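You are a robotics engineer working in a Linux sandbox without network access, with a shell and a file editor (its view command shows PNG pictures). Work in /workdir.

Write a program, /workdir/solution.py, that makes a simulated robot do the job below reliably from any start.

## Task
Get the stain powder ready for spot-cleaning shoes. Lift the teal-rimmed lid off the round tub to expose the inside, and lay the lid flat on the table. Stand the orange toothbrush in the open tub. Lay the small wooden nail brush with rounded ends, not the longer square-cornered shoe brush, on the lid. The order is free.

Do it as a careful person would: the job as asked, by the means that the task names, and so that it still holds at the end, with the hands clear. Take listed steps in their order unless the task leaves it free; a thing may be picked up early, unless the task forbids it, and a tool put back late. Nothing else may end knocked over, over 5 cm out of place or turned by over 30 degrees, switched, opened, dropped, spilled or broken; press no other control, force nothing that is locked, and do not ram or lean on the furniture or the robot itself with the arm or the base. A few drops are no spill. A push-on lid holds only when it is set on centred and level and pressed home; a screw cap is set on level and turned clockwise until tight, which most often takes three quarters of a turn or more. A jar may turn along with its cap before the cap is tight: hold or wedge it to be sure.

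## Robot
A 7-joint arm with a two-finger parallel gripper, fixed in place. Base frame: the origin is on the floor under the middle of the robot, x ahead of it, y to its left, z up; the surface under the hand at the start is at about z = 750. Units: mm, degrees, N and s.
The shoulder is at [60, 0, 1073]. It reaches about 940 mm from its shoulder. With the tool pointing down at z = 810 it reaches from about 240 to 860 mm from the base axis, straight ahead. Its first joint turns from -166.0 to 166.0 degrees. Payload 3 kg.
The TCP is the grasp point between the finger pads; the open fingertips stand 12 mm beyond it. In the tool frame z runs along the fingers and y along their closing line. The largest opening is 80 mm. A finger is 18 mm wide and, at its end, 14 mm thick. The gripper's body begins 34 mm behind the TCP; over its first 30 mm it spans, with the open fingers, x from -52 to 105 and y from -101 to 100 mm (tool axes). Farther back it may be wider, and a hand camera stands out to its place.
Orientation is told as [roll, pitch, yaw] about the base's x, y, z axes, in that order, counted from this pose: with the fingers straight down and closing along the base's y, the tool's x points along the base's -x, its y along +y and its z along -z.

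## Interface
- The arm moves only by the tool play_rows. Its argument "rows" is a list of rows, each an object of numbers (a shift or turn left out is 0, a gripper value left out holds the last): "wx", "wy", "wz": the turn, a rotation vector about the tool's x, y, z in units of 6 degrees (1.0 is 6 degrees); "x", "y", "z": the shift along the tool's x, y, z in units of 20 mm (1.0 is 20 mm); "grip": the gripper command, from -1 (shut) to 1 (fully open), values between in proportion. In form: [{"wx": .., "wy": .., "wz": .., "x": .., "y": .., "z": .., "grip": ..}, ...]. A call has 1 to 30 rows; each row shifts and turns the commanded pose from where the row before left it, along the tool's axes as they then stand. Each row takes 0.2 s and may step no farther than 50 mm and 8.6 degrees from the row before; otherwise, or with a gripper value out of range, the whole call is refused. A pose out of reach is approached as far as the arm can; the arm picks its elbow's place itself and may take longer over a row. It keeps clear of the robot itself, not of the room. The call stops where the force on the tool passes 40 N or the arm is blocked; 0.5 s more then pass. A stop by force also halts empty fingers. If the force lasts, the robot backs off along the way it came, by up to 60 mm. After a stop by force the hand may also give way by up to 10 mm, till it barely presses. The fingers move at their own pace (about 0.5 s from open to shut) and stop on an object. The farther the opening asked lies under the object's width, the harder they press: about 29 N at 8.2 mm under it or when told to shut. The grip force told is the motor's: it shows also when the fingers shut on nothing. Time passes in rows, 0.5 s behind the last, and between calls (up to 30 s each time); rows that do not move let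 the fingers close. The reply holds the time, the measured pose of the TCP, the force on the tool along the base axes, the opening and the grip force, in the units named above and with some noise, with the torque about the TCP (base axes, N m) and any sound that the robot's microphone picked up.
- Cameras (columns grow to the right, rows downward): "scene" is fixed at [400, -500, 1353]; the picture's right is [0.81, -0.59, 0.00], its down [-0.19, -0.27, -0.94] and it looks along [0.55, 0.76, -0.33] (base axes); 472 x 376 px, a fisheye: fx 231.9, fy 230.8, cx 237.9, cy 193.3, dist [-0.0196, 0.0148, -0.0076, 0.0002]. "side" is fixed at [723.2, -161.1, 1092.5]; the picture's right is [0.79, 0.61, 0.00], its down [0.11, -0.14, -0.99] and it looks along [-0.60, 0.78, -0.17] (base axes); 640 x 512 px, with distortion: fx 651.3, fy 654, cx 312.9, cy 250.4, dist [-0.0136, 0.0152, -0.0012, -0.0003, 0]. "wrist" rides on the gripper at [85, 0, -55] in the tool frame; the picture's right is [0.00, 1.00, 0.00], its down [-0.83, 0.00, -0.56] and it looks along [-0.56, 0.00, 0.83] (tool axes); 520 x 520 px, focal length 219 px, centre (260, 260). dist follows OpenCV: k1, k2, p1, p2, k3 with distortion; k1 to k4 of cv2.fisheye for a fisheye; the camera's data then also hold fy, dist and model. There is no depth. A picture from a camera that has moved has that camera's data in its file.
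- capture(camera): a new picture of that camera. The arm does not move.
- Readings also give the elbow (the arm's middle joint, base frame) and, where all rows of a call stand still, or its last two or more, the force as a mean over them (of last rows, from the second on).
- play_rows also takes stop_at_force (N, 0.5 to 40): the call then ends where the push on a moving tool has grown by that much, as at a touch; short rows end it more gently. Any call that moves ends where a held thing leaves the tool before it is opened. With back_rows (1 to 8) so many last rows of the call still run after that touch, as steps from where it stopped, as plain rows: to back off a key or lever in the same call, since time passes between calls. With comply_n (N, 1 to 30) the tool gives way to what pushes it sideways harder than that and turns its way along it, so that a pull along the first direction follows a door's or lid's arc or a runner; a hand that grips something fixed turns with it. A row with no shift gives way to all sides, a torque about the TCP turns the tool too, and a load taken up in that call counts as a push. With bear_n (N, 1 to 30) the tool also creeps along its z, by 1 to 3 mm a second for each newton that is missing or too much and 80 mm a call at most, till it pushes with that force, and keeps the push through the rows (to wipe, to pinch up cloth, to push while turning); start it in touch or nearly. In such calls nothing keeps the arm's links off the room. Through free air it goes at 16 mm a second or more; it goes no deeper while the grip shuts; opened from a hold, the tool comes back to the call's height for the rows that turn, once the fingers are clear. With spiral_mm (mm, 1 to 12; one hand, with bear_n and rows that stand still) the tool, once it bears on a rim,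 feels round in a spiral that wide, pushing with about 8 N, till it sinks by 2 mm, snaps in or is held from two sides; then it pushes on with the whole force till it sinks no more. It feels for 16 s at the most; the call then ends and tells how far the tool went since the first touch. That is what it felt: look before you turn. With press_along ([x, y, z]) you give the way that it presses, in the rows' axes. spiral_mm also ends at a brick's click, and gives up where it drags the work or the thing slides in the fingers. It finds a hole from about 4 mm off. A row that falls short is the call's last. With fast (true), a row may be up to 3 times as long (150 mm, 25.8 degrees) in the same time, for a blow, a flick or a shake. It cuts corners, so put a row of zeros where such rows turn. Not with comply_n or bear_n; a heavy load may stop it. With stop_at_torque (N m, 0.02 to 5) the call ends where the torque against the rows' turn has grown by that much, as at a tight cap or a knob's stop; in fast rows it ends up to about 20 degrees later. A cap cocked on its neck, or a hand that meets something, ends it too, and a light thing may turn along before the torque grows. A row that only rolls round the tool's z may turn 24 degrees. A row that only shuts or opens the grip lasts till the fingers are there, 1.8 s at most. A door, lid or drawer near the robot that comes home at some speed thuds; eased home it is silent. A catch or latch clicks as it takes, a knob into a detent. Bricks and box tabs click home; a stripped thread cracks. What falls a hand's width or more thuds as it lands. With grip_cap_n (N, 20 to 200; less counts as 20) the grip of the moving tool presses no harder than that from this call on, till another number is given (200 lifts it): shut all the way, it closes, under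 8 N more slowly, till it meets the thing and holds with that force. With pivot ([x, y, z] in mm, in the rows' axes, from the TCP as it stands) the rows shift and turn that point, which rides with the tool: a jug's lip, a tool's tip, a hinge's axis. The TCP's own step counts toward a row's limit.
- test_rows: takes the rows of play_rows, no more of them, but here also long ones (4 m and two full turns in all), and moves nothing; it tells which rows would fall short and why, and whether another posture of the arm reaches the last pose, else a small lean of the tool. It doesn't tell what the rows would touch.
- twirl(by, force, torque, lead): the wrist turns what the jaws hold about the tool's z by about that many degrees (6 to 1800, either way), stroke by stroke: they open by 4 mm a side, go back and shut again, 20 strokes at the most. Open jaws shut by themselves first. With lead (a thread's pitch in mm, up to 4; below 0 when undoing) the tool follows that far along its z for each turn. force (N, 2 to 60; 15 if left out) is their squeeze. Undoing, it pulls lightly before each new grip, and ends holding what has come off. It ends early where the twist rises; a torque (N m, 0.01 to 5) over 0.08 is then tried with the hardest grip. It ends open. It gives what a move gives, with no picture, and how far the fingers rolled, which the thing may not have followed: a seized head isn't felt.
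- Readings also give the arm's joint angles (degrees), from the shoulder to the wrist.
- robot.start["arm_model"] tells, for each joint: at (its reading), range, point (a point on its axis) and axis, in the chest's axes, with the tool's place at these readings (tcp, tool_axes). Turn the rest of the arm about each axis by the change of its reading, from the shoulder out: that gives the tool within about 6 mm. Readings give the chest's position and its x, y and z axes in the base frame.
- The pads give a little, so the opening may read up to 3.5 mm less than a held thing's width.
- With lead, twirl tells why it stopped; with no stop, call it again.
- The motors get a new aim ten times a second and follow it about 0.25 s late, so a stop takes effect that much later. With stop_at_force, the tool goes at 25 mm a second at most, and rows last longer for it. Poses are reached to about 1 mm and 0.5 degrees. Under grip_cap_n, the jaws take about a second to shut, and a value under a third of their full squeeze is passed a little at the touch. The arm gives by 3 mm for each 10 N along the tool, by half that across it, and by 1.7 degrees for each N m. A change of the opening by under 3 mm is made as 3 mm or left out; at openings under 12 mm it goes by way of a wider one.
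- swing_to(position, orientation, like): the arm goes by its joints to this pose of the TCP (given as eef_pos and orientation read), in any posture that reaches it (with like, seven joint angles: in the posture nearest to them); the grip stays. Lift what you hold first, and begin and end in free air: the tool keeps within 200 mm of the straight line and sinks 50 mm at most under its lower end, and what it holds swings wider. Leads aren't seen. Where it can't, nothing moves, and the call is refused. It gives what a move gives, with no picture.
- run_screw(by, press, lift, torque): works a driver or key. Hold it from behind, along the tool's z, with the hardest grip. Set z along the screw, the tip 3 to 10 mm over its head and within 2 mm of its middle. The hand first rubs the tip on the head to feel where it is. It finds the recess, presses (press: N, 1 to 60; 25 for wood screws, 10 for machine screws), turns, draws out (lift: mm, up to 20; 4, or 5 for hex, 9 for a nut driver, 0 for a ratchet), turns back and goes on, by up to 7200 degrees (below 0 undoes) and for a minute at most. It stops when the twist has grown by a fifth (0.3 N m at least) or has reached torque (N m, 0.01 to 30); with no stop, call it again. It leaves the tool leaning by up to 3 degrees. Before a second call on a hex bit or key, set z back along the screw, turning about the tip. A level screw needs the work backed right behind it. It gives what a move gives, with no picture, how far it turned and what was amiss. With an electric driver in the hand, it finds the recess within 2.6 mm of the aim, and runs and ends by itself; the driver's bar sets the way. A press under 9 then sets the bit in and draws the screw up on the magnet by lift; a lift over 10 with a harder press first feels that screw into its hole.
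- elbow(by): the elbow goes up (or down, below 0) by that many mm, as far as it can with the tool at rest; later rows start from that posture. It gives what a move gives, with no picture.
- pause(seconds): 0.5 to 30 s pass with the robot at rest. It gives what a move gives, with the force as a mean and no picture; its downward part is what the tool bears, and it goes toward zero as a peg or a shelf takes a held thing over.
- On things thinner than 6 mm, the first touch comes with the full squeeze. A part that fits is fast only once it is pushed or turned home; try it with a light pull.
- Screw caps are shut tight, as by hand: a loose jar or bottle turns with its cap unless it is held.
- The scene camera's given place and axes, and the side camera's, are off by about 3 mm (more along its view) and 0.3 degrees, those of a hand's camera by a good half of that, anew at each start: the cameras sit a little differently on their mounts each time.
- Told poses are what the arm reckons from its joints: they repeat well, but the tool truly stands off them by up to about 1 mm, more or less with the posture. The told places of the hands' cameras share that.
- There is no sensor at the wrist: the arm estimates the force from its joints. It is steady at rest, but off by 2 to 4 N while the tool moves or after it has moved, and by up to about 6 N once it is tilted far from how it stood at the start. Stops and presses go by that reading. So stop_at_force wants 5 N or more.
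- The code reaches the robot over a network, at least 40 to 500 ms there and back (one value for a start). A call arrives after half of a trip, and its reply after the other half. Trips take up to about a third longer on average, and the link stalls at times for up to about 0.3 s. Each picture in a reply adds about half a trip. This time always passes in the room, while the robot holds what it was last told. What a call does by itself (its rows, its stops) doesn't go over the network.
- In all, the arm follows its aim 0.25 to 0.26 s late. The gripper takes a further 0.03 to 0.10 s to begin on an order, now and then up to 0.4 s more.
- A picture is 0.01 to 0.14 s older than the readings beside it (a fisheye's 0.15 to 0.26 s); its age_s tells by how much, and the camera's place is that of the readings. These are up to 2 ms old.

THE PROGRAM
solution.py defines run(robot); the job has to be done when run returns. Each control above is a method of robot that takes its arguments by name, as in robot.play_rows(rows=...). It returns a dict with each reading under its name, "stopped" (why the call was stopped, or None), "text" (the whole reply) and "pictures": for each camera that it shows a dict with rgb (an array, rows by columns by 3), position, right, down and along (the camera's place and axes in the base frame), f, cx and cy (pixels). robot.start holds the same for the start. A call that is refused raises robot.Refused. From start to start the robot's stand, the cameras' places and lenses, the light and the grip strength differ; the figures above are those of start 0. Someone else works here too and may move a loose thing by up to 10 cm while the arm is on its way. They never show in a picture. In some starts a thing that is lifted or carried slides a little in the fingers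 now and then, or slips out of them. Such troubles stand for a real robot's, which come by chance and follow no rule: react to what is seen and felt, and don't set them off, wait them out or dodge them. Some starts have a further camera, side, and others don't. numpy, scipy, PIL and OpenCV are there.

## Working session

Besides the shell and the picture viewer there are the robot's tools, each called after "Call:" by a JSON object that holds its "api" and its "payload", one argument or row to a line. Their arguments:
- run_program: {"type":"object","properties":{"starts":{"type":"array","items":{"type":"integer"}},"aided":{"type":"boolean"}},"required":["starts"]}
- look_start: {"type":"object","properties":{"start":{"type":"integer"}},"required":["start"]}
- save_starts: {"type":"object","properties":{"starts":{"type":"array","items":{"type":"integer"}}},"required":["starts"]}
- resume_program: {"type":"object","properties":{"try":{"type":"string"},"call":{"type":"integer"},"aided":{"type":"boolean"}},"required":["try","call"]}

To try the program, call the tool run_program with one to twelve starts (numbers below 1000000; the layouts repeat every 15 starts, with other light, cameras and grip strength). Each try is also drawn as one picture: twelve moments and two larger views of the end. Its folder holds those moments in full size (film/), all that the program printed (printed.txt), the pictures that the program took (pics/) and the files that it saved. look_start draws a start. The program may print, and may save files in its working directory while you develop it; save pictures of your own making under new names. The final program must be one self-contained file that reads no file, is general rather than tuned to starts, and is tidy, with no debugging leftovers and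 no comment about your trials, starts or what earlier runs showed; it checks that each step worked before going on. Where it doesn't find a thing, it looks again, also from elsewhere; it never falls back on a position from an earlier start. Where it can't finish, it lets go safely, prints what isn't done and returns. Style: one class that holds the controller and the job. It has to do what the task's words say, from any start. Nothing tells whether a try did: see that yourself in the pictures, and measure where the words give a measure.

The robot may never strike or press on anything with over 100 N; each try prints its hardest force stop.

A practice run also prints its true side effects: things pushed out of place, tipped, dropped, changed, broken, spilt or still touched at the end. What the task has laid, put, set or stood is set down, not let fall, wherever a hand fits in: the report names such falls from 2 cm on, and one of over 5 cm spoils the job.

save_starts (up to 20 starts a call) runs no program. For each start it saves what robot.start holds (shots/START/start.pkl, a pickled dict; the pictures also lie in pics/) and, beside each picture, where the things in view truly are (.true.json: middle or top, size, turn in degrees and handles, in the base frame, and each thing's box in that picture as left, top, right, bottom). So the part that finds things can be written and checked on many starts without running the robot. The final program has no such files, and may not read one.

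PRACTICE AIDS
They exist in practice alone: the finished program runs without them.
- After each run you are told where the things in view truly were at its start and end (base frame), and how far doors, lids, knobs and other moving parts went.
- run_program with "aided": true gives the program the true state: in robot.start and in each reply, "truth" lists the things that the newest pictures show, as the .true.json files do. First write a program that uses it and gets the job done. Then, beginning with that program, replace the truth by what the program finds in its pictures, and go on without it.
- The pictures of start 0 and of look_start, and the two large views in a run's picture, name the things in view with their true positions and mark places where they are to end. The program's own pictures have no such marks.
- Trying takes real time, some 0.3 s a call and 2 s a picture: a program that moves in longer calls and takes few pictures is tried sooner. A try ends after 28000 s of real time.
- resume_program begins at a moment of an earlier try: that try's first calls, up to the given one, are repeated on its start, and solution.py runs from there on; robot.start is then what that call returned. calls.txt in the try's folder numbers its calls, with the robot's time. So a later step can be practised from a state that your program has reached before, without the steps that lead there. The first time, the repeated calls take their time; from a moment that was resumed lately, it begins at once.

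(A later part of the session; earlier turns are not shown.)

Call:
{"api": "run_program", "payload": {
  "starts": [2000,2001,2002,2003,2004,2005,2006,2007,2008,2009,2010,2011]
}}

```text
start 2000: the program ran to its end; ended at 169 s after 118 calls; force stops 0; side effects: none; picture: runs/052_start2000/film.png
truly, at the start (base frame, mm): stain powder tub middle [130.0, 570.0, 813.0], turned 0.0 degrees; toothbrush middle [330.0, 450.0, 758.0], turned 0.0 degrees; nail brush middle [310.0, 580.0, 767.0], turned 0.0 degrees; lid middle [130.0, 570.0, 874.0], turned 0.0 degrees
truly, at the end (base frame, mm): stain powder tub middle [125.0, 572.0, 813.0], turned 0.0 degrees; toothbrush middle [94.0, 586.0, 848.0], turned -27.0 degrees; nail brush middle [42.0, 444.0, 776.0], turned 9.0 degrees; lid middle [42.0, 445.0, 755.0], turned -1.0 degrees; scrubber handle middle [421.0, 661.0, 803.0], turned to 14.9 degrees (shut 0.0, open 80.0)
truly, parts that move: scrubber handle turns from 0 (shut) to 80 (open) degrees: 14.9 at the start, 14.9 to 14.9 on the way, 14.9 at the end; right box flap turns from -255 (shut) to 0 (open) degrees: 0.1 at the start, 0.1 to 0.1 on the way, 0.1 at the end; front box flap turns from -245 (shut) to 0 (open) degrees: 0.1 at the start, 0.1 to 0.1 on the way, 0.1 at the end
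Done: the lid lies on the table.
Done: the nail brush lies on the lid.
Done: the toothbrush stands in the tub.

start 2001: the program ran to its end; ended at 164 s after 117 calls; force stops 0; side effects: none; picture: runs/052_start2001/film.png
truly, at the start (base frame, mm): stain powder tub middle [180.0, 570.0, 813.0], turned 0.0 degrees; toothbrush middle [380.0, 450.0, 758.0], turned 0.0 degrees; nail brush middle [360.0, 580.0, 767.0], turned 0.0 degrees; lid middle [180.0, 570.0, 874.0], turned 0.0 degrees; front box flap middle [-185.0, 630.0, 954.0], turned to 0.1 degrees (shut -245.0, open 0.0)
truly, at the end (base frame, mm): stain powder tub middle [169.0, 576.0, 813.0], turned 2.0 degrees; toothbrush middle [140.0, 593.0, 848.0], turned -33.0 degrees; nail brush middle [69.0, 445.0, 776.0], turned 6.0 degrees; lid middle [68.0, 446.0, 755.0], turned 2.0 degrees
truly, parts that move: front box flap turns from -245 (shut) to 0 (open) degrees: 0.1 at the start, 0.1 to 0.1 on the way, 0.1 at the end; scrubber handle turns from 0 (shut) to 80 (open) degrees: 14.9 at the start, 14.9 to 14.9 on the way, 14.9 at the end; right box flap turns from -255 (shut) to 0 (open) degrees: 0.1 at the start, 0.1 to 0.1 on the way, 0.1 at the end
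Done: the lid lies on the table.
Done: the nail brush lies on the lid.
Done: the toothbrush stands in the tub.

start 2002: the program ran to its end; ended at 235 s after 140 calls; force stops 0; side effects: none; picture: runs/052_start2002/film.png
truly, at the start (base frame, mm): stain powder tub middle [180.0, 520.0, 813.0], turned 0.0 degrees; toothbrush middle [380.0, 400.0, 758.0], turned 0.0 degrees; nail brush middle [360.0, 530.0, 767.0], turned 0.0 degrees; lid middle [180.0, 520.0, 874.0], turned 0.0 degrees; right box flap middle [4.0, 794.0, 955.0], turned to 0.1 degrees (shut -255.0, open 0.0); shoe rack middle [381.0, 846.0, 1148.0], turned 0.0 degrees; tan sandal middle [-73.0, 759.0, 971.0], turned 71.0 degrees; black trainer middle [303.0, 874.0, 1282.0], turned 0.0 degrees; front box flap middle [-185.0, 580.0, 954.0], turned to 0.1 degrees (shut -245.0, open 0.0); scrubber handle middle [471.0, 611.0, 803.0], turned to 14.9 degrees (shut 0.0, open 80.0)
truly, at the end (base frame, mm): stain powder tub middle [173.0, 523.0, 813.0], turned -1.0 degrees; toothbrush middle [144.0, 540.0, 848.0], turned -32.0 degrees; nail brush middle [87.0, 385.0, 776.0], turned 2.0 degrees; lid middle [88.0, 386.0, 755.0], turned -2.0 degrees; right box flap middle [4.0, 794.0, 955.0], turned to 0.1 degrees (shut -255.0, open 0.0); shoe rack middle [381.0, 846.0, 1148.0], turned 0.0 degrees; black trainer middle [303.0, 874.0, 1282.0], turned 0.0 degrees; front box flap middle [-185.0, 580.0, 954.0], turned to 0.1 degrees (shut -245.0, open 0.0); scrubber handle middle [471.0, 611.0, 803.0], turned to 14.9 degrees (shut 0.0, open 80.0); tan sandal middle [-73.0, 759.0, 971.0], turned 71.0 degrees
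truly, parts that move: right box flap turns from -255 (shut) to 0 (open) degrees: 0.1 at the start, 0.1 to 0.1 on the way, 0.1 at the end; front box flap turns from -245 (shut) to 0 (open) degrees: 0.1 at the start, 0.1 to 0.1 on the way, 0.1 at the end; scrubber handle turns from 0 (shut) to 80 (open) degrees: 14.9 at the start, 14.9 to 14.9 on the way, 14.9 at the end
Trouble: the fingers missed the toothbrush
Done: the lid lies on the table.
Done: the nail brush lies on the lid.
Done: the toothbrush stands in the tub.

start 2003: the program ran to its end; ended at 192 s after 135 calls; force stops 0; side effects: none; picture: runs/052_start2003/film.png
truly, at the start (base frame, mm): stain powder tub middle [130.0, 570.0, 813.0], turned 0.0 degrees; toothbrush middle [330.0, 450.0, 758.0], turned 0.0 degrees; nail brush middle [310.0, 580.0, 767.0], turned 0.0 degrees; lid middle [130.0, 570.0, 874.0], turned 0.0 degrees; front box flap middle [-235.0, 630.0, 954.0], turned to 0.1 degrees (shut -245.0, open 0.0)
truly, at the end (base frame, mm): stain powder tub middle [122.0, 574.0, 813.0], turned 0.0 degrees; toothbrush middle [92.0, 589.0, 848.0], turned -30.0 degrees; nail brush middle [61.0, 434.0, 776.0], turned 7.0 degrees; lid middle [55.0, 431.0, 755.0], turned 0.0 degrees; scrubber handle middle [421.0, 661.0, 803.0], turned to 14.9 degrees (shut 0.0, open 80.0)
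truly, parts that move: front box flap turns from -245 (shut) to 0 (open) degrees: 0.1 at the start, 0.1 to 0.1 on the way, 0.1 at the end; scrubber handle turns from 0 (shut) to 80 (open) degrees: 14.9 at the start, 14.9 to 14.9 on the way, 14.9 at the end; right box flap turns from -255 (shut) to 0 (open) degrees: 0.1 at the start, 0.1 to 0.1 on the way, 0.1 at the end
Trouble: the nail brush is no longer where it was
Done: the lid lies on the table.
Done: the nail brush lies on the lid.
Done: the toothbrush stands in the tub.

start 2004: the program ran to its end; ended at 296 s after 210 calls; force stops 0; side effects: none; picture: runs/052_start2004/film.png
truly, at the start (base frame, mm): stain powder tub middle [130.0, 570.0, 813.0], turned 0.0 degrees; toothbrush middle [330.0, 450.0, 758.0], turned 0.0 degrees; nail brush middle [310.0, 580.0, 767.0], turned 0.0 degrees; lid middle [130.0, 570.0, 874.0], turned 0.0 degrees; scrubber handle middle [421.0, 661.0, 803.0], turned to 14.9 degrees (shut 0.0, open 80.0)
truly, at the end (base frame, mm): stain powder tub middle [128.0, 571.0, 813.0], turned 0.0 degrees; toothbrush middle [99.0, 588.0, 848.0], turned -30.0 degrees; nail brush middle [53.0, 431.0, 776.0], turned 7.0 degrees; lid middle [55.0, 429.0, 755.0], turned -8.0 degrees; scrubber handle middle [421.0, 661.0, 803.0], turned to 14.9 degrees (shut 0.0, open 80.0)
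truly, parts that move: scrubber handle turns from 0 (shut) to 80 (open) degrees: 14.9 at the start, 14.9 to 14.9 on the way, 14.9 at the end; right box flap turns from -255 (shut) to 0 (open) degrees: 0.1 at the start, 0.1 to 0.1 on the way, 0.1 at the end; front box flap turns from -245 (shut) to 0 (open) degrees: 0.1 at the start, 0.1 to 0.1 on the way, 0.1 at the end
Trouble: the fingers missed the lid's edge
Trouble: the nail brush is no longer where it was
Trouble: stopped in row 4: the held thing left the tool; the commanded pose is now the measured one
Trouble: stopped in row 4: the held thing left the tool; the commanded pose is now the measured one
Done: the lid lies on the table.
Done: the nail brush lies on the lid.
Done: the toothbrush stands in the tub.

start 2005: the program ran to its end; ended at 202 s after 133 calls; force stops 0; side effects: none; picture: runs/052_start2005/film.png
truly, at the start (base frame, mm): stain powder tub middle [130.0, 570.0, 813.0], turned 0.0 degrees; toothbrush middle [330.0, 450.0, 758.0], turned 0.0 degrees; nail brush middle [310.0, 580.0, 767.0], turned 0.0 degrees; lid middle [130.0, 570.0, 874.0], turned 0.0 degrees
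truly, at the end (base frame, mm): stain powder tub middle [123.0, 573.0, 813.0], turned 0.0 degrees; toothbrush middle [94.0, 589.0, 848.0], turned -28.0 degrees; nail brush middle [58.0, 430.0, 776.0], turned 6.0 degrees; lid middle [54.0, 429.0, 755.0], turned -1.0 degrees; scrubber handle middle [421.0, 661.0, 803.0], turned to 14.9 degrees (shut 0.0, open 80.0)
truly, parts that move: scrubber handle turns from 0 (shut) to 80 (open) degrees: 14.9 at the start, 14.9 to 14.9 on the way, 14.9 at the end; right box flap turns from -255 (shut) to 0 (open) degrees: 0.1 at the start, 0.1 to 0.1 on the way, 0.1 at the end; front box flap turns from -245 (shut) to 0 (open) degrees: 0.1 at the start, 0.1 to 0.1 on the way, 0.1 at the end
Trouble: the nail brush is no longer where it was
Done: the lid lies on the table.
Done: the nail brush lies on the lid.
Done: the toothbrush stands in the tub.

start 2006: the program ran to its end; ended at 168 s after 118 calls; force stops 0; side effects: none; picture: runs/052_start2006/film.png
truly, at the start (base frame, mm): stain powder tub middle [130.0, 570.0, 813.0], turned 0.0 degrees; toothbrush middle [330.0, 450.0, 758.0], turned 0.0 degrees; nail brush middle [310.0, 580.0, 767.0], turned 0.0 degrees; lid middle [130.0, 570.0, 874.0], turned 0.0 degrees; front box flap middle [-235.0, 630.0, 954.0], turned to 0.1 degrees (shut -245.0, open 0.0); tan sandal middle [-123.0, 809.0, 971.0], turned 71.0 degrees; right box flap middle [-46.0, 844.0, 955.0], turned to 0.1 degrees (shut -255.0, open 0.0); navy deck shoe middle [-163.0, 780.0, 870.0], turned 87.0 degrees
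truly, at the end (base frame, mm): stain powder tub middle [116.0, 576.0, 813.0], turned 0.0 degrees; toothbrush middle [85.0, 589.0, 848.0], turned -24.0 degrees; nail brush middle [50.0, 432.0, 776.0], turned 8.0 degrees; lid middle [52.0, 433.0, 755.0], turned 1.0 degrees; scrubber handle middle [421.0, 661.0, 803.0], turned to 14.9 degrees (shut 0.0, open 80.0)
truly, parts that move: front box flap turns from -245 (shut) to 0 (open) degrees: 0.1 at the start, 0.1 to 0.1 on the way, 0.1 at the end; right box flap turns from -255 (shut) to 0 (open) degrees: 0.1 at the start, 0.1 to 0.1 on the way, 0.1 at the end; scrubber handle turns from 0 (shut) to 80 (open) degrees: 14.9 at the start, 14.9 to 14.9 on the way, 14.9 at the end
Done: the lid lies on the table.
Done: the nail brush lies on the lid.
Done: the toothbrush stands in the tub.

start 2007: the program ran to its end; ended at 207 s after 137 calls; force stops 0; side effects: none; picture: runs/052_start2007/film.png
truly, at the start (base frame, mm): stain powder tub middle [130.0, 570.0, 813.0], turned 0.0 degrees; toothbrush middle [330.0, 450.0, 758.0], turned 0.0 degrees; nail brush middle [310.0, 580.0, 767.0], turned 0.0 degrees; lid middle [130.0, 570.0, 874.0], turned 0.0 degrees; front box flap middle [-235.0, 630.0, 954.0], turned to 0.1 degrees (shut -245.0, open 0.0)
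truly, at the end (base frame, mm): stain powder tub middle [123.0, 572.0, 813.0], turned 0.0 degrees; toothbrush middle [92.0, 587.0, 848.0], turned -25.0 degrees; nail brush middle [60.0, 429.0, 776.0], turned 8.0 degrees; lid middle [58.0, 432.0, 755.0], turned -1.0 degrees; scrubber handle middle [421.0, 661.0, 803.0], turned to 14.9 degrees (shut 0.0, open 80.0)
truly, parts that move: front box flap turns from -245 (shut) to 0 (open) degrees: 0.1 at the start, 0.1 to 0.1 on the way, 0.1 at the end; scrubber handle turns from 0 (shut) to 80 (open) degrees: 14.9 at the start, 14.9 to 14.9 on the way, 14.9 at the end; right box flap turns from -255 (shut) to 0 (open) degrees: 0.1 at the start, 0.1 to 0.1 on the way, 0.1 at the end
Trouble: the nail brush is no longer where it was
Done: the lid lies on the table.
Done: the nail brush lies on the lid.
Done: the toothbrush stands in the tub.

start 2008: the program ran to its end; ended at 220 s after 164 calls; force stops 0; side effects: none; picture: runs/052_start2008/film.png
truly, at the start (base frame, mm): stain powder tub middle [130.0, 570.0, 813.0], turned 0.0 degrees; toothbrush middle [330.0, 450.0, 758.0], turned 0.0 degrees; nail brush middle [310.0, 580.0, 767.0], turned 0.0 degrees; lid middle [130.0, 570.0, 874.0], turned 0.0 degrees; front box flap middle [-235.0, 630.0, 954.0], turned to 0.1 degrees (shut -245.0, open 0.0); tan sandal middle [-123.0, 809.0, 971.0], turned 71.0 degrees; right box flap middle [-46.0, 844.0, 955.0], turned to 0.1 degrees (shut -255.0, open 0.0); charging lead plug middle [-31.0, 745.0, 753.0], turned -105.0 degrees
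truly, at the end (base frame, mm): stain powder tub middle [122.0, 572.0, 813.0], turned -2.0 degrees; toothbrush middle [89.0, 588.0, 849.0], turned -28.0 degrees; nail brush middle [56.0, 429.0, 776.0], turned 8.0 degrees; lid middle [54.0, 429.0, 755.0], turned 1.0 degrees; scrubber handle middle [421.0, 661.0, 803.0], turned to 14.9 degrees (shut 0.0, open 80.0)
truly, parts that move: front box flap turns from -245 (shut) to 0 (open) degrees: 0.1 at the start, 0.1 to 0.1 on the way, 0.1 at the end; right box flap turns from -255 (shut) to 0 (open) degrees: 0.1 at the start, 0.1 to 0.1 on the way, 0.1 at the end; scrubber handle turns from 0 (shut) to 80 (open) degrees: 14.9 at the start, 14.9 to 14.9 on the way, 14.9 at the end
Trouble: stopped in row 4: the held thing left the tool; the commanded pose is now the measured one
Trouble: stopped in row 5: the held thing left the tool; the commanded pose is now the measured one
Done: the lid lies on the table.
Done: the nail brush lies on the lid.
Done: the toothbrush stands in the tub.

start 2009: the program ran to its end; ended at 164 s after 119 calls; force stops 0; side effects: none; picture: runs/052_start2009/film.png
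truly, at the start (base frame, mm): stain powder tub middle [130.0, 570.0, 813.0], turned 0.0 degrees; toothbrush middle [330.0, 450.0, 758.0], turned 0.0 degrees; nail brush middle [310.0, 580.0, 767.0], turned 0.0 degrees; lid middle [130.0, 570.0, 874.0], turned 0.0 degrees
truly, at the end (base frame, mm): stain powder tub middle [117.0, 575.0, 813.0], turned -1.0 degrees; toothbrush middle [87.0, 591.0, 848.0], turned -29.0 degrees; nail brush middle [66.0, 431.0, 776.0], turned 6.0 degrees; lid middle [69.0, 430.0, 755.0], turned 0.0 degrees; scrubber handle middle [421.0, 661.0, 803.0], turned to 14.9 degrees (shut 0.0, open 80.0)
truly, parts that move: scrubber handle turns from 0 (shut) to 80 (open) degrees: 14.9 at the start, 14.9 to 14.9 on the way, 14.9 at the end; right box flap turns from -255 (shut) to 0 (open) degrees: 0.1 at the start, 0.1 to 0.1 on the way, 0.1 at the end; front box flap turns from -245 (shut) to 0 (open) degrees: 0.1 at the start, 0.1 to 0.1 on the way, 0.1 at the end
Done: the lid lies on the table.
Done: the nail brush lies on the lid.
Done: the toothbrush stands in the tub.

start 2010: the program ran to its end; ended at 331 s after 189 calls; force stops 0; side effects: none; picture: runs/052_start2010/film.png
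truly, at the start (base frame, mm): stain powder tub middle [180.0, 570.0, 813.0], turned 0.0 degrees; toothbrush middle [380.0, 450.0, 758.0], turned 0.0 degrees; nail brush middle [360.0, 580.0, 767.0], turned 0.0 degrees; lid middle [180.0, 570.0, 874.0], turned 0.0 degrees
truly, at the end (base frame, mm): stain powder tub middle [170.0, 574.0, 813.0], turned 0.0 degrees; toothbrush middle [142.0, 592.0, 848.0], turned -29.0 degrees; nail brush middle [69.0, 450.0, 777.0], turned 128.0 degrees; lid middle [66.0, 448.0, 755.0], turned -1.0 degrees; front box flap middle [-185.0, 630.0, 954.0], turned to 0.1 degrees (shut -245.0, open 0.0); right box flap middle [4.0, 844.0, 955.0], turned to 0.1 degrees (shut -255.0, open 0.0)
truly, parts that move: scrubber handle turns from 0 (shut) to 80 (open) degrees: 14.9 at the start, 14.9 to 14.9 on the way, 14.9 at the end; right box flap turns from -255 (shut) to 0 (open) degrees: 0.1 at the start, 0.1 to 0.1 on the way, 0.1 at the end; front box flap turns from -245 (shut) to 0 (open) degrees: 0.1 at the start, 0.1 to 0.1 on the way, 0.1 at the end
Trouble: stopped in row 14: the held thing left the tool; the commanded pose is now the measured one
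Trouble: the hand has no room at the nail brush
Trouble: the hand has no room at the nail brush
Trouble: the hand has no room at the nail brush
Trouble: the hand has no room at the nail brush
Done: the lid lies on the table.
Done: the nail brush lies on the lid.
Done: the toothbrush stands in the tub.

start 2011: the program ran to its end; ended at 194 s after 116 calls; force stops 0; side effects: none; picture: runs/052_start2011/film.png
truly, at the start (base frame, mm): stain powder tub middle [180.0, 520.0, 813.0], turned 0.0 degrees; toothbrush middle [380.0, 400.0, 758.0], turned 0.0 degrees; nail brush middle [360.0, 530.0, 767.0], turned 0.0 degrees; lid middle [180.0, 520.0, 874.0], turned 0.0 degrees; scrubber handle middle [471.0, 611.0, 803.0], turned to 14.9 degrees (shut 0.0, open 80.0)
truly, at the end (base frame, mm): stain powder tub middle [172.0, 523.0, 813.0], turned 0.0 degrees; toothbrush middle [144.0, 542.0, 848.0], turned -35.0 degrees; nail brush middle [99.0, 387.0, 776.0], turned 0.0 degrees; lid middle [100.0, 385.0, 755.0], turned 0.0 degrees; right box flap middle [4.0, 794.0, 955.0], turned to 0.1 degrees (shut -255.0, open 0.0); shoe rack middle [381.0, 846.0, 1148.0], turned 0.0 degrees; black trainer middle [303.0, 874.0, 1282.0], turned 0.0 degrees; front box flap middle [-185.0, 580.0, 954.0], turned to 0.1 degrees (shut -245.0, open 0.0); scrubber handle middle [471.0, 611.0, 803.0], turned to 14.9 degrees (shut 0.0, open 80.0); tan sandal middle [-73.0, 759.0, 971.0], turned 71.0 degrees
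truly, parts that move: scrubber handle turns from 0 (shut) to 80 (open) degrees: 14.9 at the start, 14.9 to 14.9 on the way, 14.9 at the end; right box flap turns from -255 (shut) to 0 (open) degrees: 0.1 at the start, 0.1 to 0.1 on the way, 0.1 at the end; front box flap turns from -245 (shut) to 0 (open) degrees: 0.1 at the start, 0.1 to 0.1 on the way, 0.1 at the end
Done: the lid lies on the table.
Done: the nail brush lies on the lid.
Done: the toothbrush stands in the tub.
```

```bash
cd /workdir && cmp solution.py dev/sol.py && echo same && wc -l solution.py && ls runs | tail -15 && ls runs/052_start2010 runs/052_start2010/film && cat runs/052_start2010/printed.txt
```

```text
same
865 solution.py
051_start57
051_start58
051_start59
052_start2000
052_start2001
052_start2002
052_start2003
052_start2004
052_start2005
052_start2006
052_start2007
052_start2008
052_start2009
052_start2010
052_start2011
runs/052_start2010:
calls.txt
film
film.png
pics
printed.txt
solution.py

runs/052_start2010/film:
00_0s.png
01_18s.png
02_41s.png
03_60s.png
04_77s.png
05_103s.png
06_126s.png
07_160s.png
08_195s.png
09_230s.png
10_287s.png
11_331s.png
Trouble: stopped in row 14: the held thing left the tool; the commanded pose is now the measured one
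Trouble: the hand has no room at the nail brush
Trouble: the hand has no room at the nail brush
Trouble: the hand has no room at the nail brush
Trouble: the hand has no room at the nail brush
Done: the lid lies on the table.
Done: the nail brush lies on the lid.
Done: the toothbrush stands in the tub.
```

```bash
cd /workdir && sed -n 1,440p solution.py
```

```text
"""Opens the stain powder tub, lays the nail brush on the lid and stands the toothbrush in the tub.

Lengths are in mm and angles in degrees. A pose is [x, y, z, roll, pitch, yaw] of the TCP, and a
heading is a level direction, counted from the base's x. All seeing is done by the wrist camera.
"""
from collections import namedtuple
from itertools import product
from types import SimpleNamespace

import cv2
import numpy as np
from scipy import ndimage
from scipy.spatial.transform import Rotation

TABLE = 750.0
RIM = TABLE + 125
TUB_RADIUS, LID_RADIUS, LID_HEIGHT = 52.0, 56.0, 9.0
LID_ON_TUB, LID_ON_TABLE = RIM + 4, TABLE + LID_HEIGHT
TRAVEL_HEIGHT = TABLE + 260
HOVER, LIFT = 68, 40
MAP_CELL = 5.0
TRIES = 20

# Camera places from which the table is searched, and the arm's posture for working over it.
LOOKOUTS = [(160, 470), (230, 530), (140, 380), (300, 440), (30, 450), (420, 470)]
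READY_POSE, READY_JOINTS = [330, 450, 1110, 0, 34, 0], [55, 0, 5, 105, 30, 90, 55]
AROUND_MAST = [[-350, 330, 1200, 0, 0, 20], [-340, 20, 1200, 0, 0, 45], [-50, 10, 1200, 0, 0, 45]]

# Points and boxes in the tool frame.
CAMERA = (85, 0, -55)
FINGERTIP = (0, 0, 12)
UPPER_FINGER_EDGE = (0, 14, 12)
LOWER_OPEN_FINGERTIP = (0, -54, 12)
HELD_LID_FAR_EDGE = (0, -5, 107)
HAND_BOXES = [((-27, -102, -105), (27, 102, -35)), ((-52, -17, -90), (106, 17, -35)),
              ((-45, -45, -260), (45, 45, -105))]


# Geometry

def axes(angles):
    """The tool's axes, as columns, at this roll, pitch and yaw."""
    return Rotation.from_euler('xyz', angles, degrees=True).as_matrix() @ np.diag([-1.0, 1.0, -1.0])


def pose(point, angles, tool_point=(0, 0, 0)):
    """The pose that brings a point of the tool frame to a point of the room."""
    return np.r_[point - axes(angles) @ tool_point, angles]


def shifted(place, xy=(0, 0), z=0):
    return place + np.r_[xy, z, 0, 0, 0]


def sideways(heading, dip):
    """Angles with the fingers one above the other, pointing along the heading and dipping."""
    return [90 - dip, 0, heading - 90]


def unit(heading):
    return np.stack([np.cos(np.radians(heading)), np.sin(np.radians(heading))], -1)


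def bearing(xy):
    return float(np.degrees(np.arctan2(xy[1], xy[0])))


def wrist_yaw(yaw, xy):
    """The same yaw, counted around the middle of the wrist's range over that spot."""
    middle = bearing(xy) + 45
    return (yaw - middle + 180) % 360 - 180 + middle


def distance(a, b):
    return np.linalg.norm(np.subtract(a, b), axis=-1)


def grid(centre, half, cell):
    steps = np.arange(-half, half + cell / 2, cell)
    return np.stack(np.meshgrid(steps, steps, indexing='ij'), -1) + centre


def at_height(xy, z):
    return np.concatenate([xy, np.full(np.shape(xy)[:-1] + (1,), z)], -1)


def clearance(points, place, opening):
    """How far the hand stays from the points; below zero where it meets one."""
    local = (points[distance(points, place[:3]) < 300] - place[:3]) @ axes(place[3:])
    fingers = ((-9, -opening / 2 - 15, -35), (9, opening / 2 + 15, 12))
    return min(np.maximum(low - local, local - high).max(1).min(initial=100) for low, high in (*HAND_BOXES, fingers))


# Pictures

def project(view, points):
    local = (points - view.position) @ view.axes.T
    return local[..., :2] / np.maximum(local[..., 2:], 1.0) * view.f + view.centre


def rays(view, pixels):
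    return at_height((pixels - view.centre) / view.f, 1.0) @ view.axes


def onto_plane(view, pixels, z):
    ray = rays(view, pixels)
    return view.position[:2] + ray[..., :2] * (z - view.position[2]) / np.minimum(ray[..., 2:], -0.05)


def sample(view, layer, xy, z):
    """What a layer of the picture shows at these spots of the level z."""
    pixels = project(view, at_height(xy, z))
    return ndimage.map_coordinates(layer.astype(np.float32), [pixels[..., 1], pixels[..., 0]], order=1)


def read_picture(picture, gain, place, opening):
    """Sorts a wrist picture into colours; `seen` is the part that the hand doesn't hide."""
    view = SimpleNamespace(position=np.array(picture['position']), f=picture['f'], rgb=picture['rgb'],
                           axes=np.array([picture['right'], picture['down'], picture['along']]),
                           centre=np.array([picture['cx'], picture['cy']]))
    rgb = cv2.GaussianBlur((picture['rgb'] * gain / 255).astype(np.float32), (0, 0), 0.7)
    hue, saturation, view.value = cv2.split(cv2.cvtColor(rgb, cv2.COLOR_RGB2HSV))
    hand = np.zeros(hue.shape, np.uint8)
    hand[420:] = 1
    sections = ((12, 9, 0, 13), (-10, 9, 0, 14), (-38, 16, -4, 38))
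    for side in (-1, 1):
        finger = [(x, side * (opening / 2 + y), z) for z, half, *ys in sections for x in (-half, half) for y in ys]
        outline = project(view, place[:3] + finger @ axes(place[3:]).T)
        cv2.fillConvexPoly(hand, cv2.convexHull(outline.astype(np.int32)), 1)
    view.seen = cv2.dilate(hand, np.ones((17, 17), np.uint8)) == 0
    view.tealness = (rgb[..., 1] + rgb[..., 2]) / 2 - rgb[..., 0]
    view.redness = (rgb[..., 0] - rgb[..., 2]) / (rgb.sum(-1) + 0.01)
    view.teal = (hue > 155) & (hue < 210) & (saturation > 0.25) & (view.value > 0.1) & view.seen
    view.orange = (hue > 8) & (hue < 28) & (saturation > 0.5) & (view.value > 0.2)
    view.wood = (hue > 27) & (hue < 60) & (saturation > 0.31) & (view.value > 0.15)
    view.pale = (saturation < 0.2) & (view.value > 1.3 * np.median(view.value[view.seen]))
    view.grey = (saturation < 0.2) & view.seen
    return view


def patches(view, mask, z):
    """The patches of a mask that are wholly in view, as rectangles on the level z."""
    mask = cv2.morphologyEx(mask.astype(np.uint8), cv2.MORPH_OPEN, np.ones((3, 3), np.uint8))
    inner = ndimage.binary_erosion(view.seen)
    for contour in cv2.findContours(mask, cv2.RETR_EXTERNAL, cv2.CHAIN_APPROX_NONE)[0]:
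        pixels = contour[:, 0]
        outline = onto_plane(view, pixels, z).astype(np.float32)
        area, moments = cv2.contourArea(outline), cv2.moments(cv2.convexHull(outline))
        if area < 100 or not inner[pixels[:, 1], pixels[:, 0]].all():
            continue
        heading = np.degrees(np.arctan2(2 * moments['mu11'], moments['mu20'] - moments['mu02'])) / 2
        frame = unit([heading, heading + 90])
        low, high = (outline @ frame.T).min(0), (outline @ frame.T).max(0)
        yield SimpleNamespace(at=(low + high) / 2 @ frame, heading=heading, length=high[0] - low[0],
                              width=high[1] - low[1], area=area)


def with_bristles(view):
    """The wood together with the speckled patches that adjoin it."""
    def blurred(layer):
        return cv2.GaussianBlur(layer, (0, 0), 2)

    light = np.log(view.value + 0.02)
    speckled = (blurred(abs(light - blurred(light))) > 0.04) & (blurred(light) > np.median(light[view.seen]) + 0.1)
    return ndimage.binary_propagation(view.wood, mask=ndimage.binary_opening(view.wood | speckled, iterations=3))


def find_nail_brush(view):
    """The wooden back that is about 95 by 36 mm; the shoe brush is far longer.

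    From near by, the bristles of an upturned brush break up the wood, so there they count as its part.
    """
    masks = [with_bristles(view), view.wood] if view.position[2] < RIM + 60 else [view.wood]
    fitting = [back for mask in masks for back in patches(view, mask, TABLE + 28)
               if 80 < back.length < 118 and 14 < back.width < 56 and back.area > 1200]
    return min(fitting, key=lambda back: abs(back.length - 95) + abs(back.area - 3200) / 60, default=None)


def find_toothbrush(view):
    """A lying orange grip between a white butt and a long white neck; it heads to the bristles."""
    def white_share(grip, start, end):
        line = grip.at + np.linspace(start, end, 20)[:, None] * unit(grip.heading)
        across = unit(grip.heading + 90)
        middle = sample(view, view.value * view.grey, line[:, None] + np.arange(-5, 6)[:, None] * across, z)
        beside = np.minimum(*(sample(view, view.value, line + side * across, z) for side in (-16, 16)))
        return np.mean(middle.max(1) > 1.4 * beside + 0.02)

    z = TABLE + 6
    for grip in patches(view, view.orange, z):
        if not (50 < grip.length < 95 and 5 < grip.width < 26):
            continue
        ahead, behind = white_share(grip, 70, 115), white_share(grip, -70, -115)
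        if min(white_share(grip, 42, 54), white_share(grip, -42, -54)) > 0.4 and abs(ahead - behind) > 0.3:
            heading = grip.heading + (0 if ahead > behind else 180)
            return SimpleNamespace(at=grip.at + 34 * unit(heading), heading=heading)
    return None


def fit_circle(view, layer, centre, radius, z):
    """The centre of the circle, near the given one, at which the layer falls off outward."""
    spokes = unit(np.arange(0, 360, 4.0))
    for reach in (8, 5):
        radii = np.arange(radius - reach, radius + reach, 0.25)
        xy = centre + radii[:, None] * spokes[:, None]
        slope = ndimage.gaussian_filter1d(sample(view, layer, xy, z), 3, order=1, axis=1, mode='nearest')
        unhidden = sample(view, view.seen & ~view.wood & ~view.orange, xy, z).min(1) > 0.99
        points = (centre + radii[slope.argmin(1), None] * spokes)[unhidden]
        keep = np.ones(len(points), bool)
        for limit in (5, 3, 2, 2):
            if keep.sum() < 48:
                return None
            fit = np.linalg.lstsq(at_height(2 * points[keep], 1.0), (points[keep] ** 2).sum(1), rcond=None)[0]
            centre, size = fit[:2], np.sqrt(fit[2] + fit[:2] @ fit[:2])
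            keep = abs(distance(points, centre) - size) < limit
    return centre if abs(size - radius) < 4 else None


def find_disc(view, layer, colour, radius, z):
    """A round thing on the level z that has this colour just inside its edge."""
    def swept(values, kernel):
        return cv2.filter2D(values, -1, kernel.astype(np.float32), borderType=cv2.BORDER_CONSTANT)

    xy, offsets = grid(view.position[:2], 400, 2), grid([0, 0], radius + 4, 2)
    slope = np.stack(np.gradient(sample(view, layer, xy, z)), -1)
    slope *= (sample(view, view.seen, xy, z) / (distance(slope, 0) + 0.01))[..., None]
    edge, band = abs(distance(offsets, 0) - radius) < 2, abs(distance(offsets, 0) - radius + 7.5) < 4.5
    roundness = -sum(swept(slope[..., i], edge * offsets[..., i]) for i in (0, 1)) / edge.sum() / radius
    roundness *= swept(sample(view, colour, xy, z), band) / band.sum() > 0.55
    best = np.unravel_index(roundness.argmax(), roundness.shape)
    centre = fit_circle(view, layer, xy[best], radius, z) if roundness[best] > 0.38 else None
    return None if centre is None else SimpleNamespace(at=centre)


def find_lid(view, z):
    return find_disc(view, view.tealness, view.teal, LID_RADIUS - 1, z)


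def lid_lies_at(view, at):
    """Whether the part of the lid's edge that a held brush leaves in sight is at this spot."""
    inner, outer = (at + (LID_RADIUS + out) * unit(np.arange(0, 360, 4.0)) for out in (-9, 9))
    free = view.seen & ~ndimage.binary_dilation(view.wood, iterations=4)
    shown = sample(view, free, inner, LID_ON_TABLE) > 0.99
    edge = sample(view, view.teal, inner, LID_ON_TABLE) > sample(view, view.teal, outer, LID_ON_TABLE)
    return shown.sum() >= 10 and edge[shown].mean() > 0.5


def find_open_tub(view):
    return find_disc(view, view.value, view.pale & view.seen, TUB_RADIUS, RIM)


def toothbrush_stands(views, tub):
    """Whether the orange grip, as two views place it, is above the tub's bottom and within its rim."""
    across, sums = np.zeros((3, 3)), np.zeros(3)
    for view in views:
        pixels = np.argwhere(view.orange & view.seen)[:, ::-1]
        pixels = pixels[distance(onto_plane(view, pixels, RIM), tub.at) < TUB_RADIUS + 30]
        if len(pixels) < 25:
            return False
        ray = rays(view, np.median(pixels, 0))
        normal = np.eye(3) - np.outer(ray, ray) / (ray @ ray)
        across, sums = across + normal, sums + normal @ view.position
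    grip = np.linalg.solve(across, sums)
    return distance(grip[:2], tub.at) < TUB_RADIUS and TABLE + 70 < grip[2] < RIM + 60


def stereo_points(left, right):
    """Points of the room, from two views taken side by side."""
    base = right.position - left.position
    across = base / np.linalg.norm(base)
    down = np.cross(left.axes[2], across)
    down /= np.linalg.norm(down)
    common = SimpleNamespace(axes=np.array([across, down, np.cross(across, down)]), f=left.f, centre=left.centre)
    sight = rays(common, np.stack(np.indices(left.seen.shape)[::-1], -1))
    maps = [project(view, view.position + 100 * sight).astype(np.float32) for view in (left, right)]
    pair = [cv2.remap(view.rgb, pixels, None, cv2.INTER_CUBIC) for view, pixels in zip((left, right), maps)]
    matcher = cv2.StereoSGBM_create(8, 80, 5, P1=600, P2=2400, disp12MaxDiff=1, uniquenessRatio=10,
                                    speckleWindowSize=100, speckleRange=1, mode=cv2.STEREO_SGBM_MODE_HH)
    disparity = matcher.compute(*pair) / 16
    rows, columns = np.nonzero((disparity >= 8) & left.seen)
    disparity = disparity[rows, columns]
    points = left.position + sight[rows, columns] * (left.f * np.linalg.norm(base) / disparity)[:, None]
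    points = points[right.seen[rows, np.maximum(columns - disparity, 0).astype(int)]]
    level = points[abs(points[:, 2] - TABLE) < 25, 2]
    return points + [0, 0, TABLE - np.median(level) if len(level) else 0]


def map_heights(points, spots):
    """The highest point over each spot of a grid, without lone specks; zero where nothing was seen."""
    cells = np.round((points[:, :2] - spots[0, 0]) / MAP_CELL).astype(int)
    inside = ((cells >= 0) & (cells < len(spots))).all(1)
    heights = np.zeros(spots.shape[:2])
    np.maximum.at(heights, tuple(cells[inside].T), points[inside, 2])
    return ndimage.median_filter(ndimage.grey_closing(heights, 2), 3)


def outside(thing, spots, length, width):
    """How far the spots lie outside a thing's outline, taken as a bar with round ends."""
    along = unit(getattr(thing, 'heading', 0))
    reach = (length - width) / 2
    nearest = np.clip((spots - thing.at) @ along, -reach, reach)[..., None] * along
    return distance(spots - thing.at, nearest) - width / 2


def near_end(view, mask, thing, z):
    """How far a coloured part reaches from the thing's supposed middle toward the camera, or None."""
    toward = unit(thing.heading) * np.sign((view.position[:2] - thing.at) @ unit(thing.heading))
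    reaches = np.arange(-20.0, 110.0)
    strip = thing.at + reaches[:, None, None] * toward + np.arange(-4, 5)[:, None] * unit(thing.heading + 90)
    coloured = reaches[sample(view, mask, strip, z).mean(1) > 0.5]
    return coloured[-1] if len(coloured) > 8 else None


def held_grip_end(view):
    """The picture row at which the held toothbrush's orange grip ends; it rises where the brush sags."""
    strip = view.redness[350:420, 248:273]
    return 350 + np.argmin(np.r_[np.percentile(strip, 75, axis=1) > 0.1, False])


# What is known of the things: length, width and height as they lie, and how the brushes are held.
SIZES = {'tub': (112, 112, 130), 'lid': (112, 112, 10), 'nail brush': (95, 36, 34), 'toothbrush': (190, 15, 17)}
GRIPS = {'nail brush': SimpleNamespace(find=find_nail_brush, z=TABLE + 23, widths=(24, 42),
                                       end_mask=with_bristles, end_z=TABLE + 19, leeway=20),
         'toothbrush': SimpleNamespace(find=find_toothbrush, z=TABLE + 14, widths=(3, 20),
                                       end_mask=lambda view: view.pale, end_z=TABLE + 10, leeway=13)}

# The hand is turned against the brush's heading and leans about its closing line. The brush's middle
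# lies `shift` beyond the TCP as the camera sees it, and `aside` off it until the fingers sweep it in.
Hold = namedtuple('Hold', 'turn shift lean opening aside', defaults=[0])
NAIL_BRUSH_HOLDS = [Hold(*hold) for hold in (*product((0, 180), (0, 12, -12, 25, -25, 34, -34), (0, 20, -15), (60, 48)),
                                             *product((0, 180), (-25, -34), [30], (60, 48)),
                                             *product((0, 180), (0, 25, -25), (0, 20), [80], (16, -16)))]
BUTT_HOLDS = [Hold(0, 67, 0, opening) for opening in (40, 28)]
SHAFT_HOLDS = [Hold(*hold) for hold in product((0, 180), (0, 30, 45, 62), [0], (40, 28))]


class Job:
    """The controller and the three steps. A step that goes wrong raises RuntimeError and is begun anew."""

    def __init__(self, robot):
        self.robot = robot
        white = np.median(robot.start['pictures']['wrist']['rgb'][470:515, 120:400], (0, 1))
        self.gain = white.mean() / white
        self.lid_is_loose = False
        self.held = None
        self.lookout = 0
        self.things, self.done = {}, set()
        self.spots = self.heights = None
        self.note(robot.start)
        self.aim = self.place

    # The arm

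    def note(self, reply):
        roll, pitch, yaw = reply['orientation']
        self.place = np.r_[reply['eef_pos'], roll, pitch, wrist_yaw(yaw, reply['eef_pos'])]
        self.opening = reply['gripper_width']
        if any('heard' in line and 'pop' in line for line in reply['text'].splitlines()):
            self.lid_is_loose = True
        return reply['stopped']

    def move(self, goal, step=40, touch=None, loaded=False):
        """Goes straight to a pose, in rows of at most `step`."""
        way = goal - self.aim
        count = int(max(np.ceil(np.linalg.norm(way[:3]) / step), np.ceil(abs(way[3:]).sum() / 8)))
        return abs(way).max() > 0.3 and self.follow(np.linspace(self.aim, goal, count + 1), touch, loaded)

    def follow(self, path, touch=None, loaded=False):
        """Goes along poses that begin at the aim, and tells whether a push of `touch` newtons ended the way.

        A loaded tool stands off its aim, so there the readings don't correct it.
        """
        rows = []
        for before, after in zip(path, path[1:]):
            into_tool = axes(before[3:]).T
            turn = Rotation.from_matrix(into_tool @ axes(after[3:])).as_rotvec(degrees=True)
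            values = np.r_[into_tool @ (after - before)[:3] / 20, turn / 6]
            rows.append(dict(zip(('x', 'y', 'z', 'wx', 'wy', 'wz'), values.tolist())))
        guard = {'stop_at_force': touch} if touch else {}
        for first in range(0, len(rows), 30):
            stopped = self.note(self.robot.play_rows(rows=rows[first:first + 30], **guard))
            aim = path[min(first + 30, len(rows))]
            off = distance(aim[:3], self.place[:3])
            askew = np.degrees(Rotation.from_matrix(axes(aim[3:]).T @ axes(self.place[3:])).magnitude())
            self.aim = self.place if stopped or (not loaded and (off > 2 or askew > 1)) else aim
            if stopped and touch and 'force' in stopped:
                return True
            if stopped or off > 10 or askew > 5:
                self.aim = self.place
                raise RuntimeError(stopped or 'the arm fell short of its aim')
        return False

    def feel_way(self, goal, step=5):
        """Moves slowly where nothing ought to be met."""
        if self.move(goal, step, touch=8):
            raise RuntimeError('something is in the way')

    def travel(self, goal, height=TRAVEL_HEIGHT):
        """Goes up, over and down to a pose in free air."""
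        if self.aim[2] < height - 5:
            self.move(shifted(self.aim, z=height - self.aim[2]), 25)
        if goal[2] < height - 5:
            self.move(shifted(goal, z=height - goal[2]), 30)
        self.move(goal, 25)

    def grip(self, opening):
        self.note(self.robot.play_rows(rows=[{'grip': opening / 40 - 1}]))

    def check_hold(self):
        if abs(self.opening - self.held.width) > 4:
            raise RuntimeError(f'the {self.held.name} has slipped')

    def release(self, opening):
        self.grip(opening)
        self.held = None

    def swing_to_work(self):
        """Takes the working posture; if the robot's own mast bars the swing, goes round that first."""
        for detour in ([], AROUND_MAST):
            try:
                for waypoint in detour:
                    self.move(np.array(waypoint, float))
                self.note(self.robot.swing_to(position=READY_POSE[:3], orientation=READY_POSE[3:], like=READY_JOINTS))
                self.aim = self.place
                return
            except (RuntimeError, self.robot.Refused):
                continue

    def recover(self):
        """Puts back what the hand still holds, and withdraws."""
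        if self.held and self.opening > 2:
            origin = self.held.origin
            has_left = distance(origin[:2], self.aim[:2]) > 10
            self.travel(shifted(origin, z=LIFT), max(self.aim[2], origin[2] + 160) if has_left else 0)
            self.move(origin, 3, touch=6)
            self.release(self.held.opening)
        self.held = None
        back = -30 * axes(self.aim[3:])[:, 2]
        self.move(shifted(self.aim, back[:2], back[2] + 5), 8)

    # Looking
```

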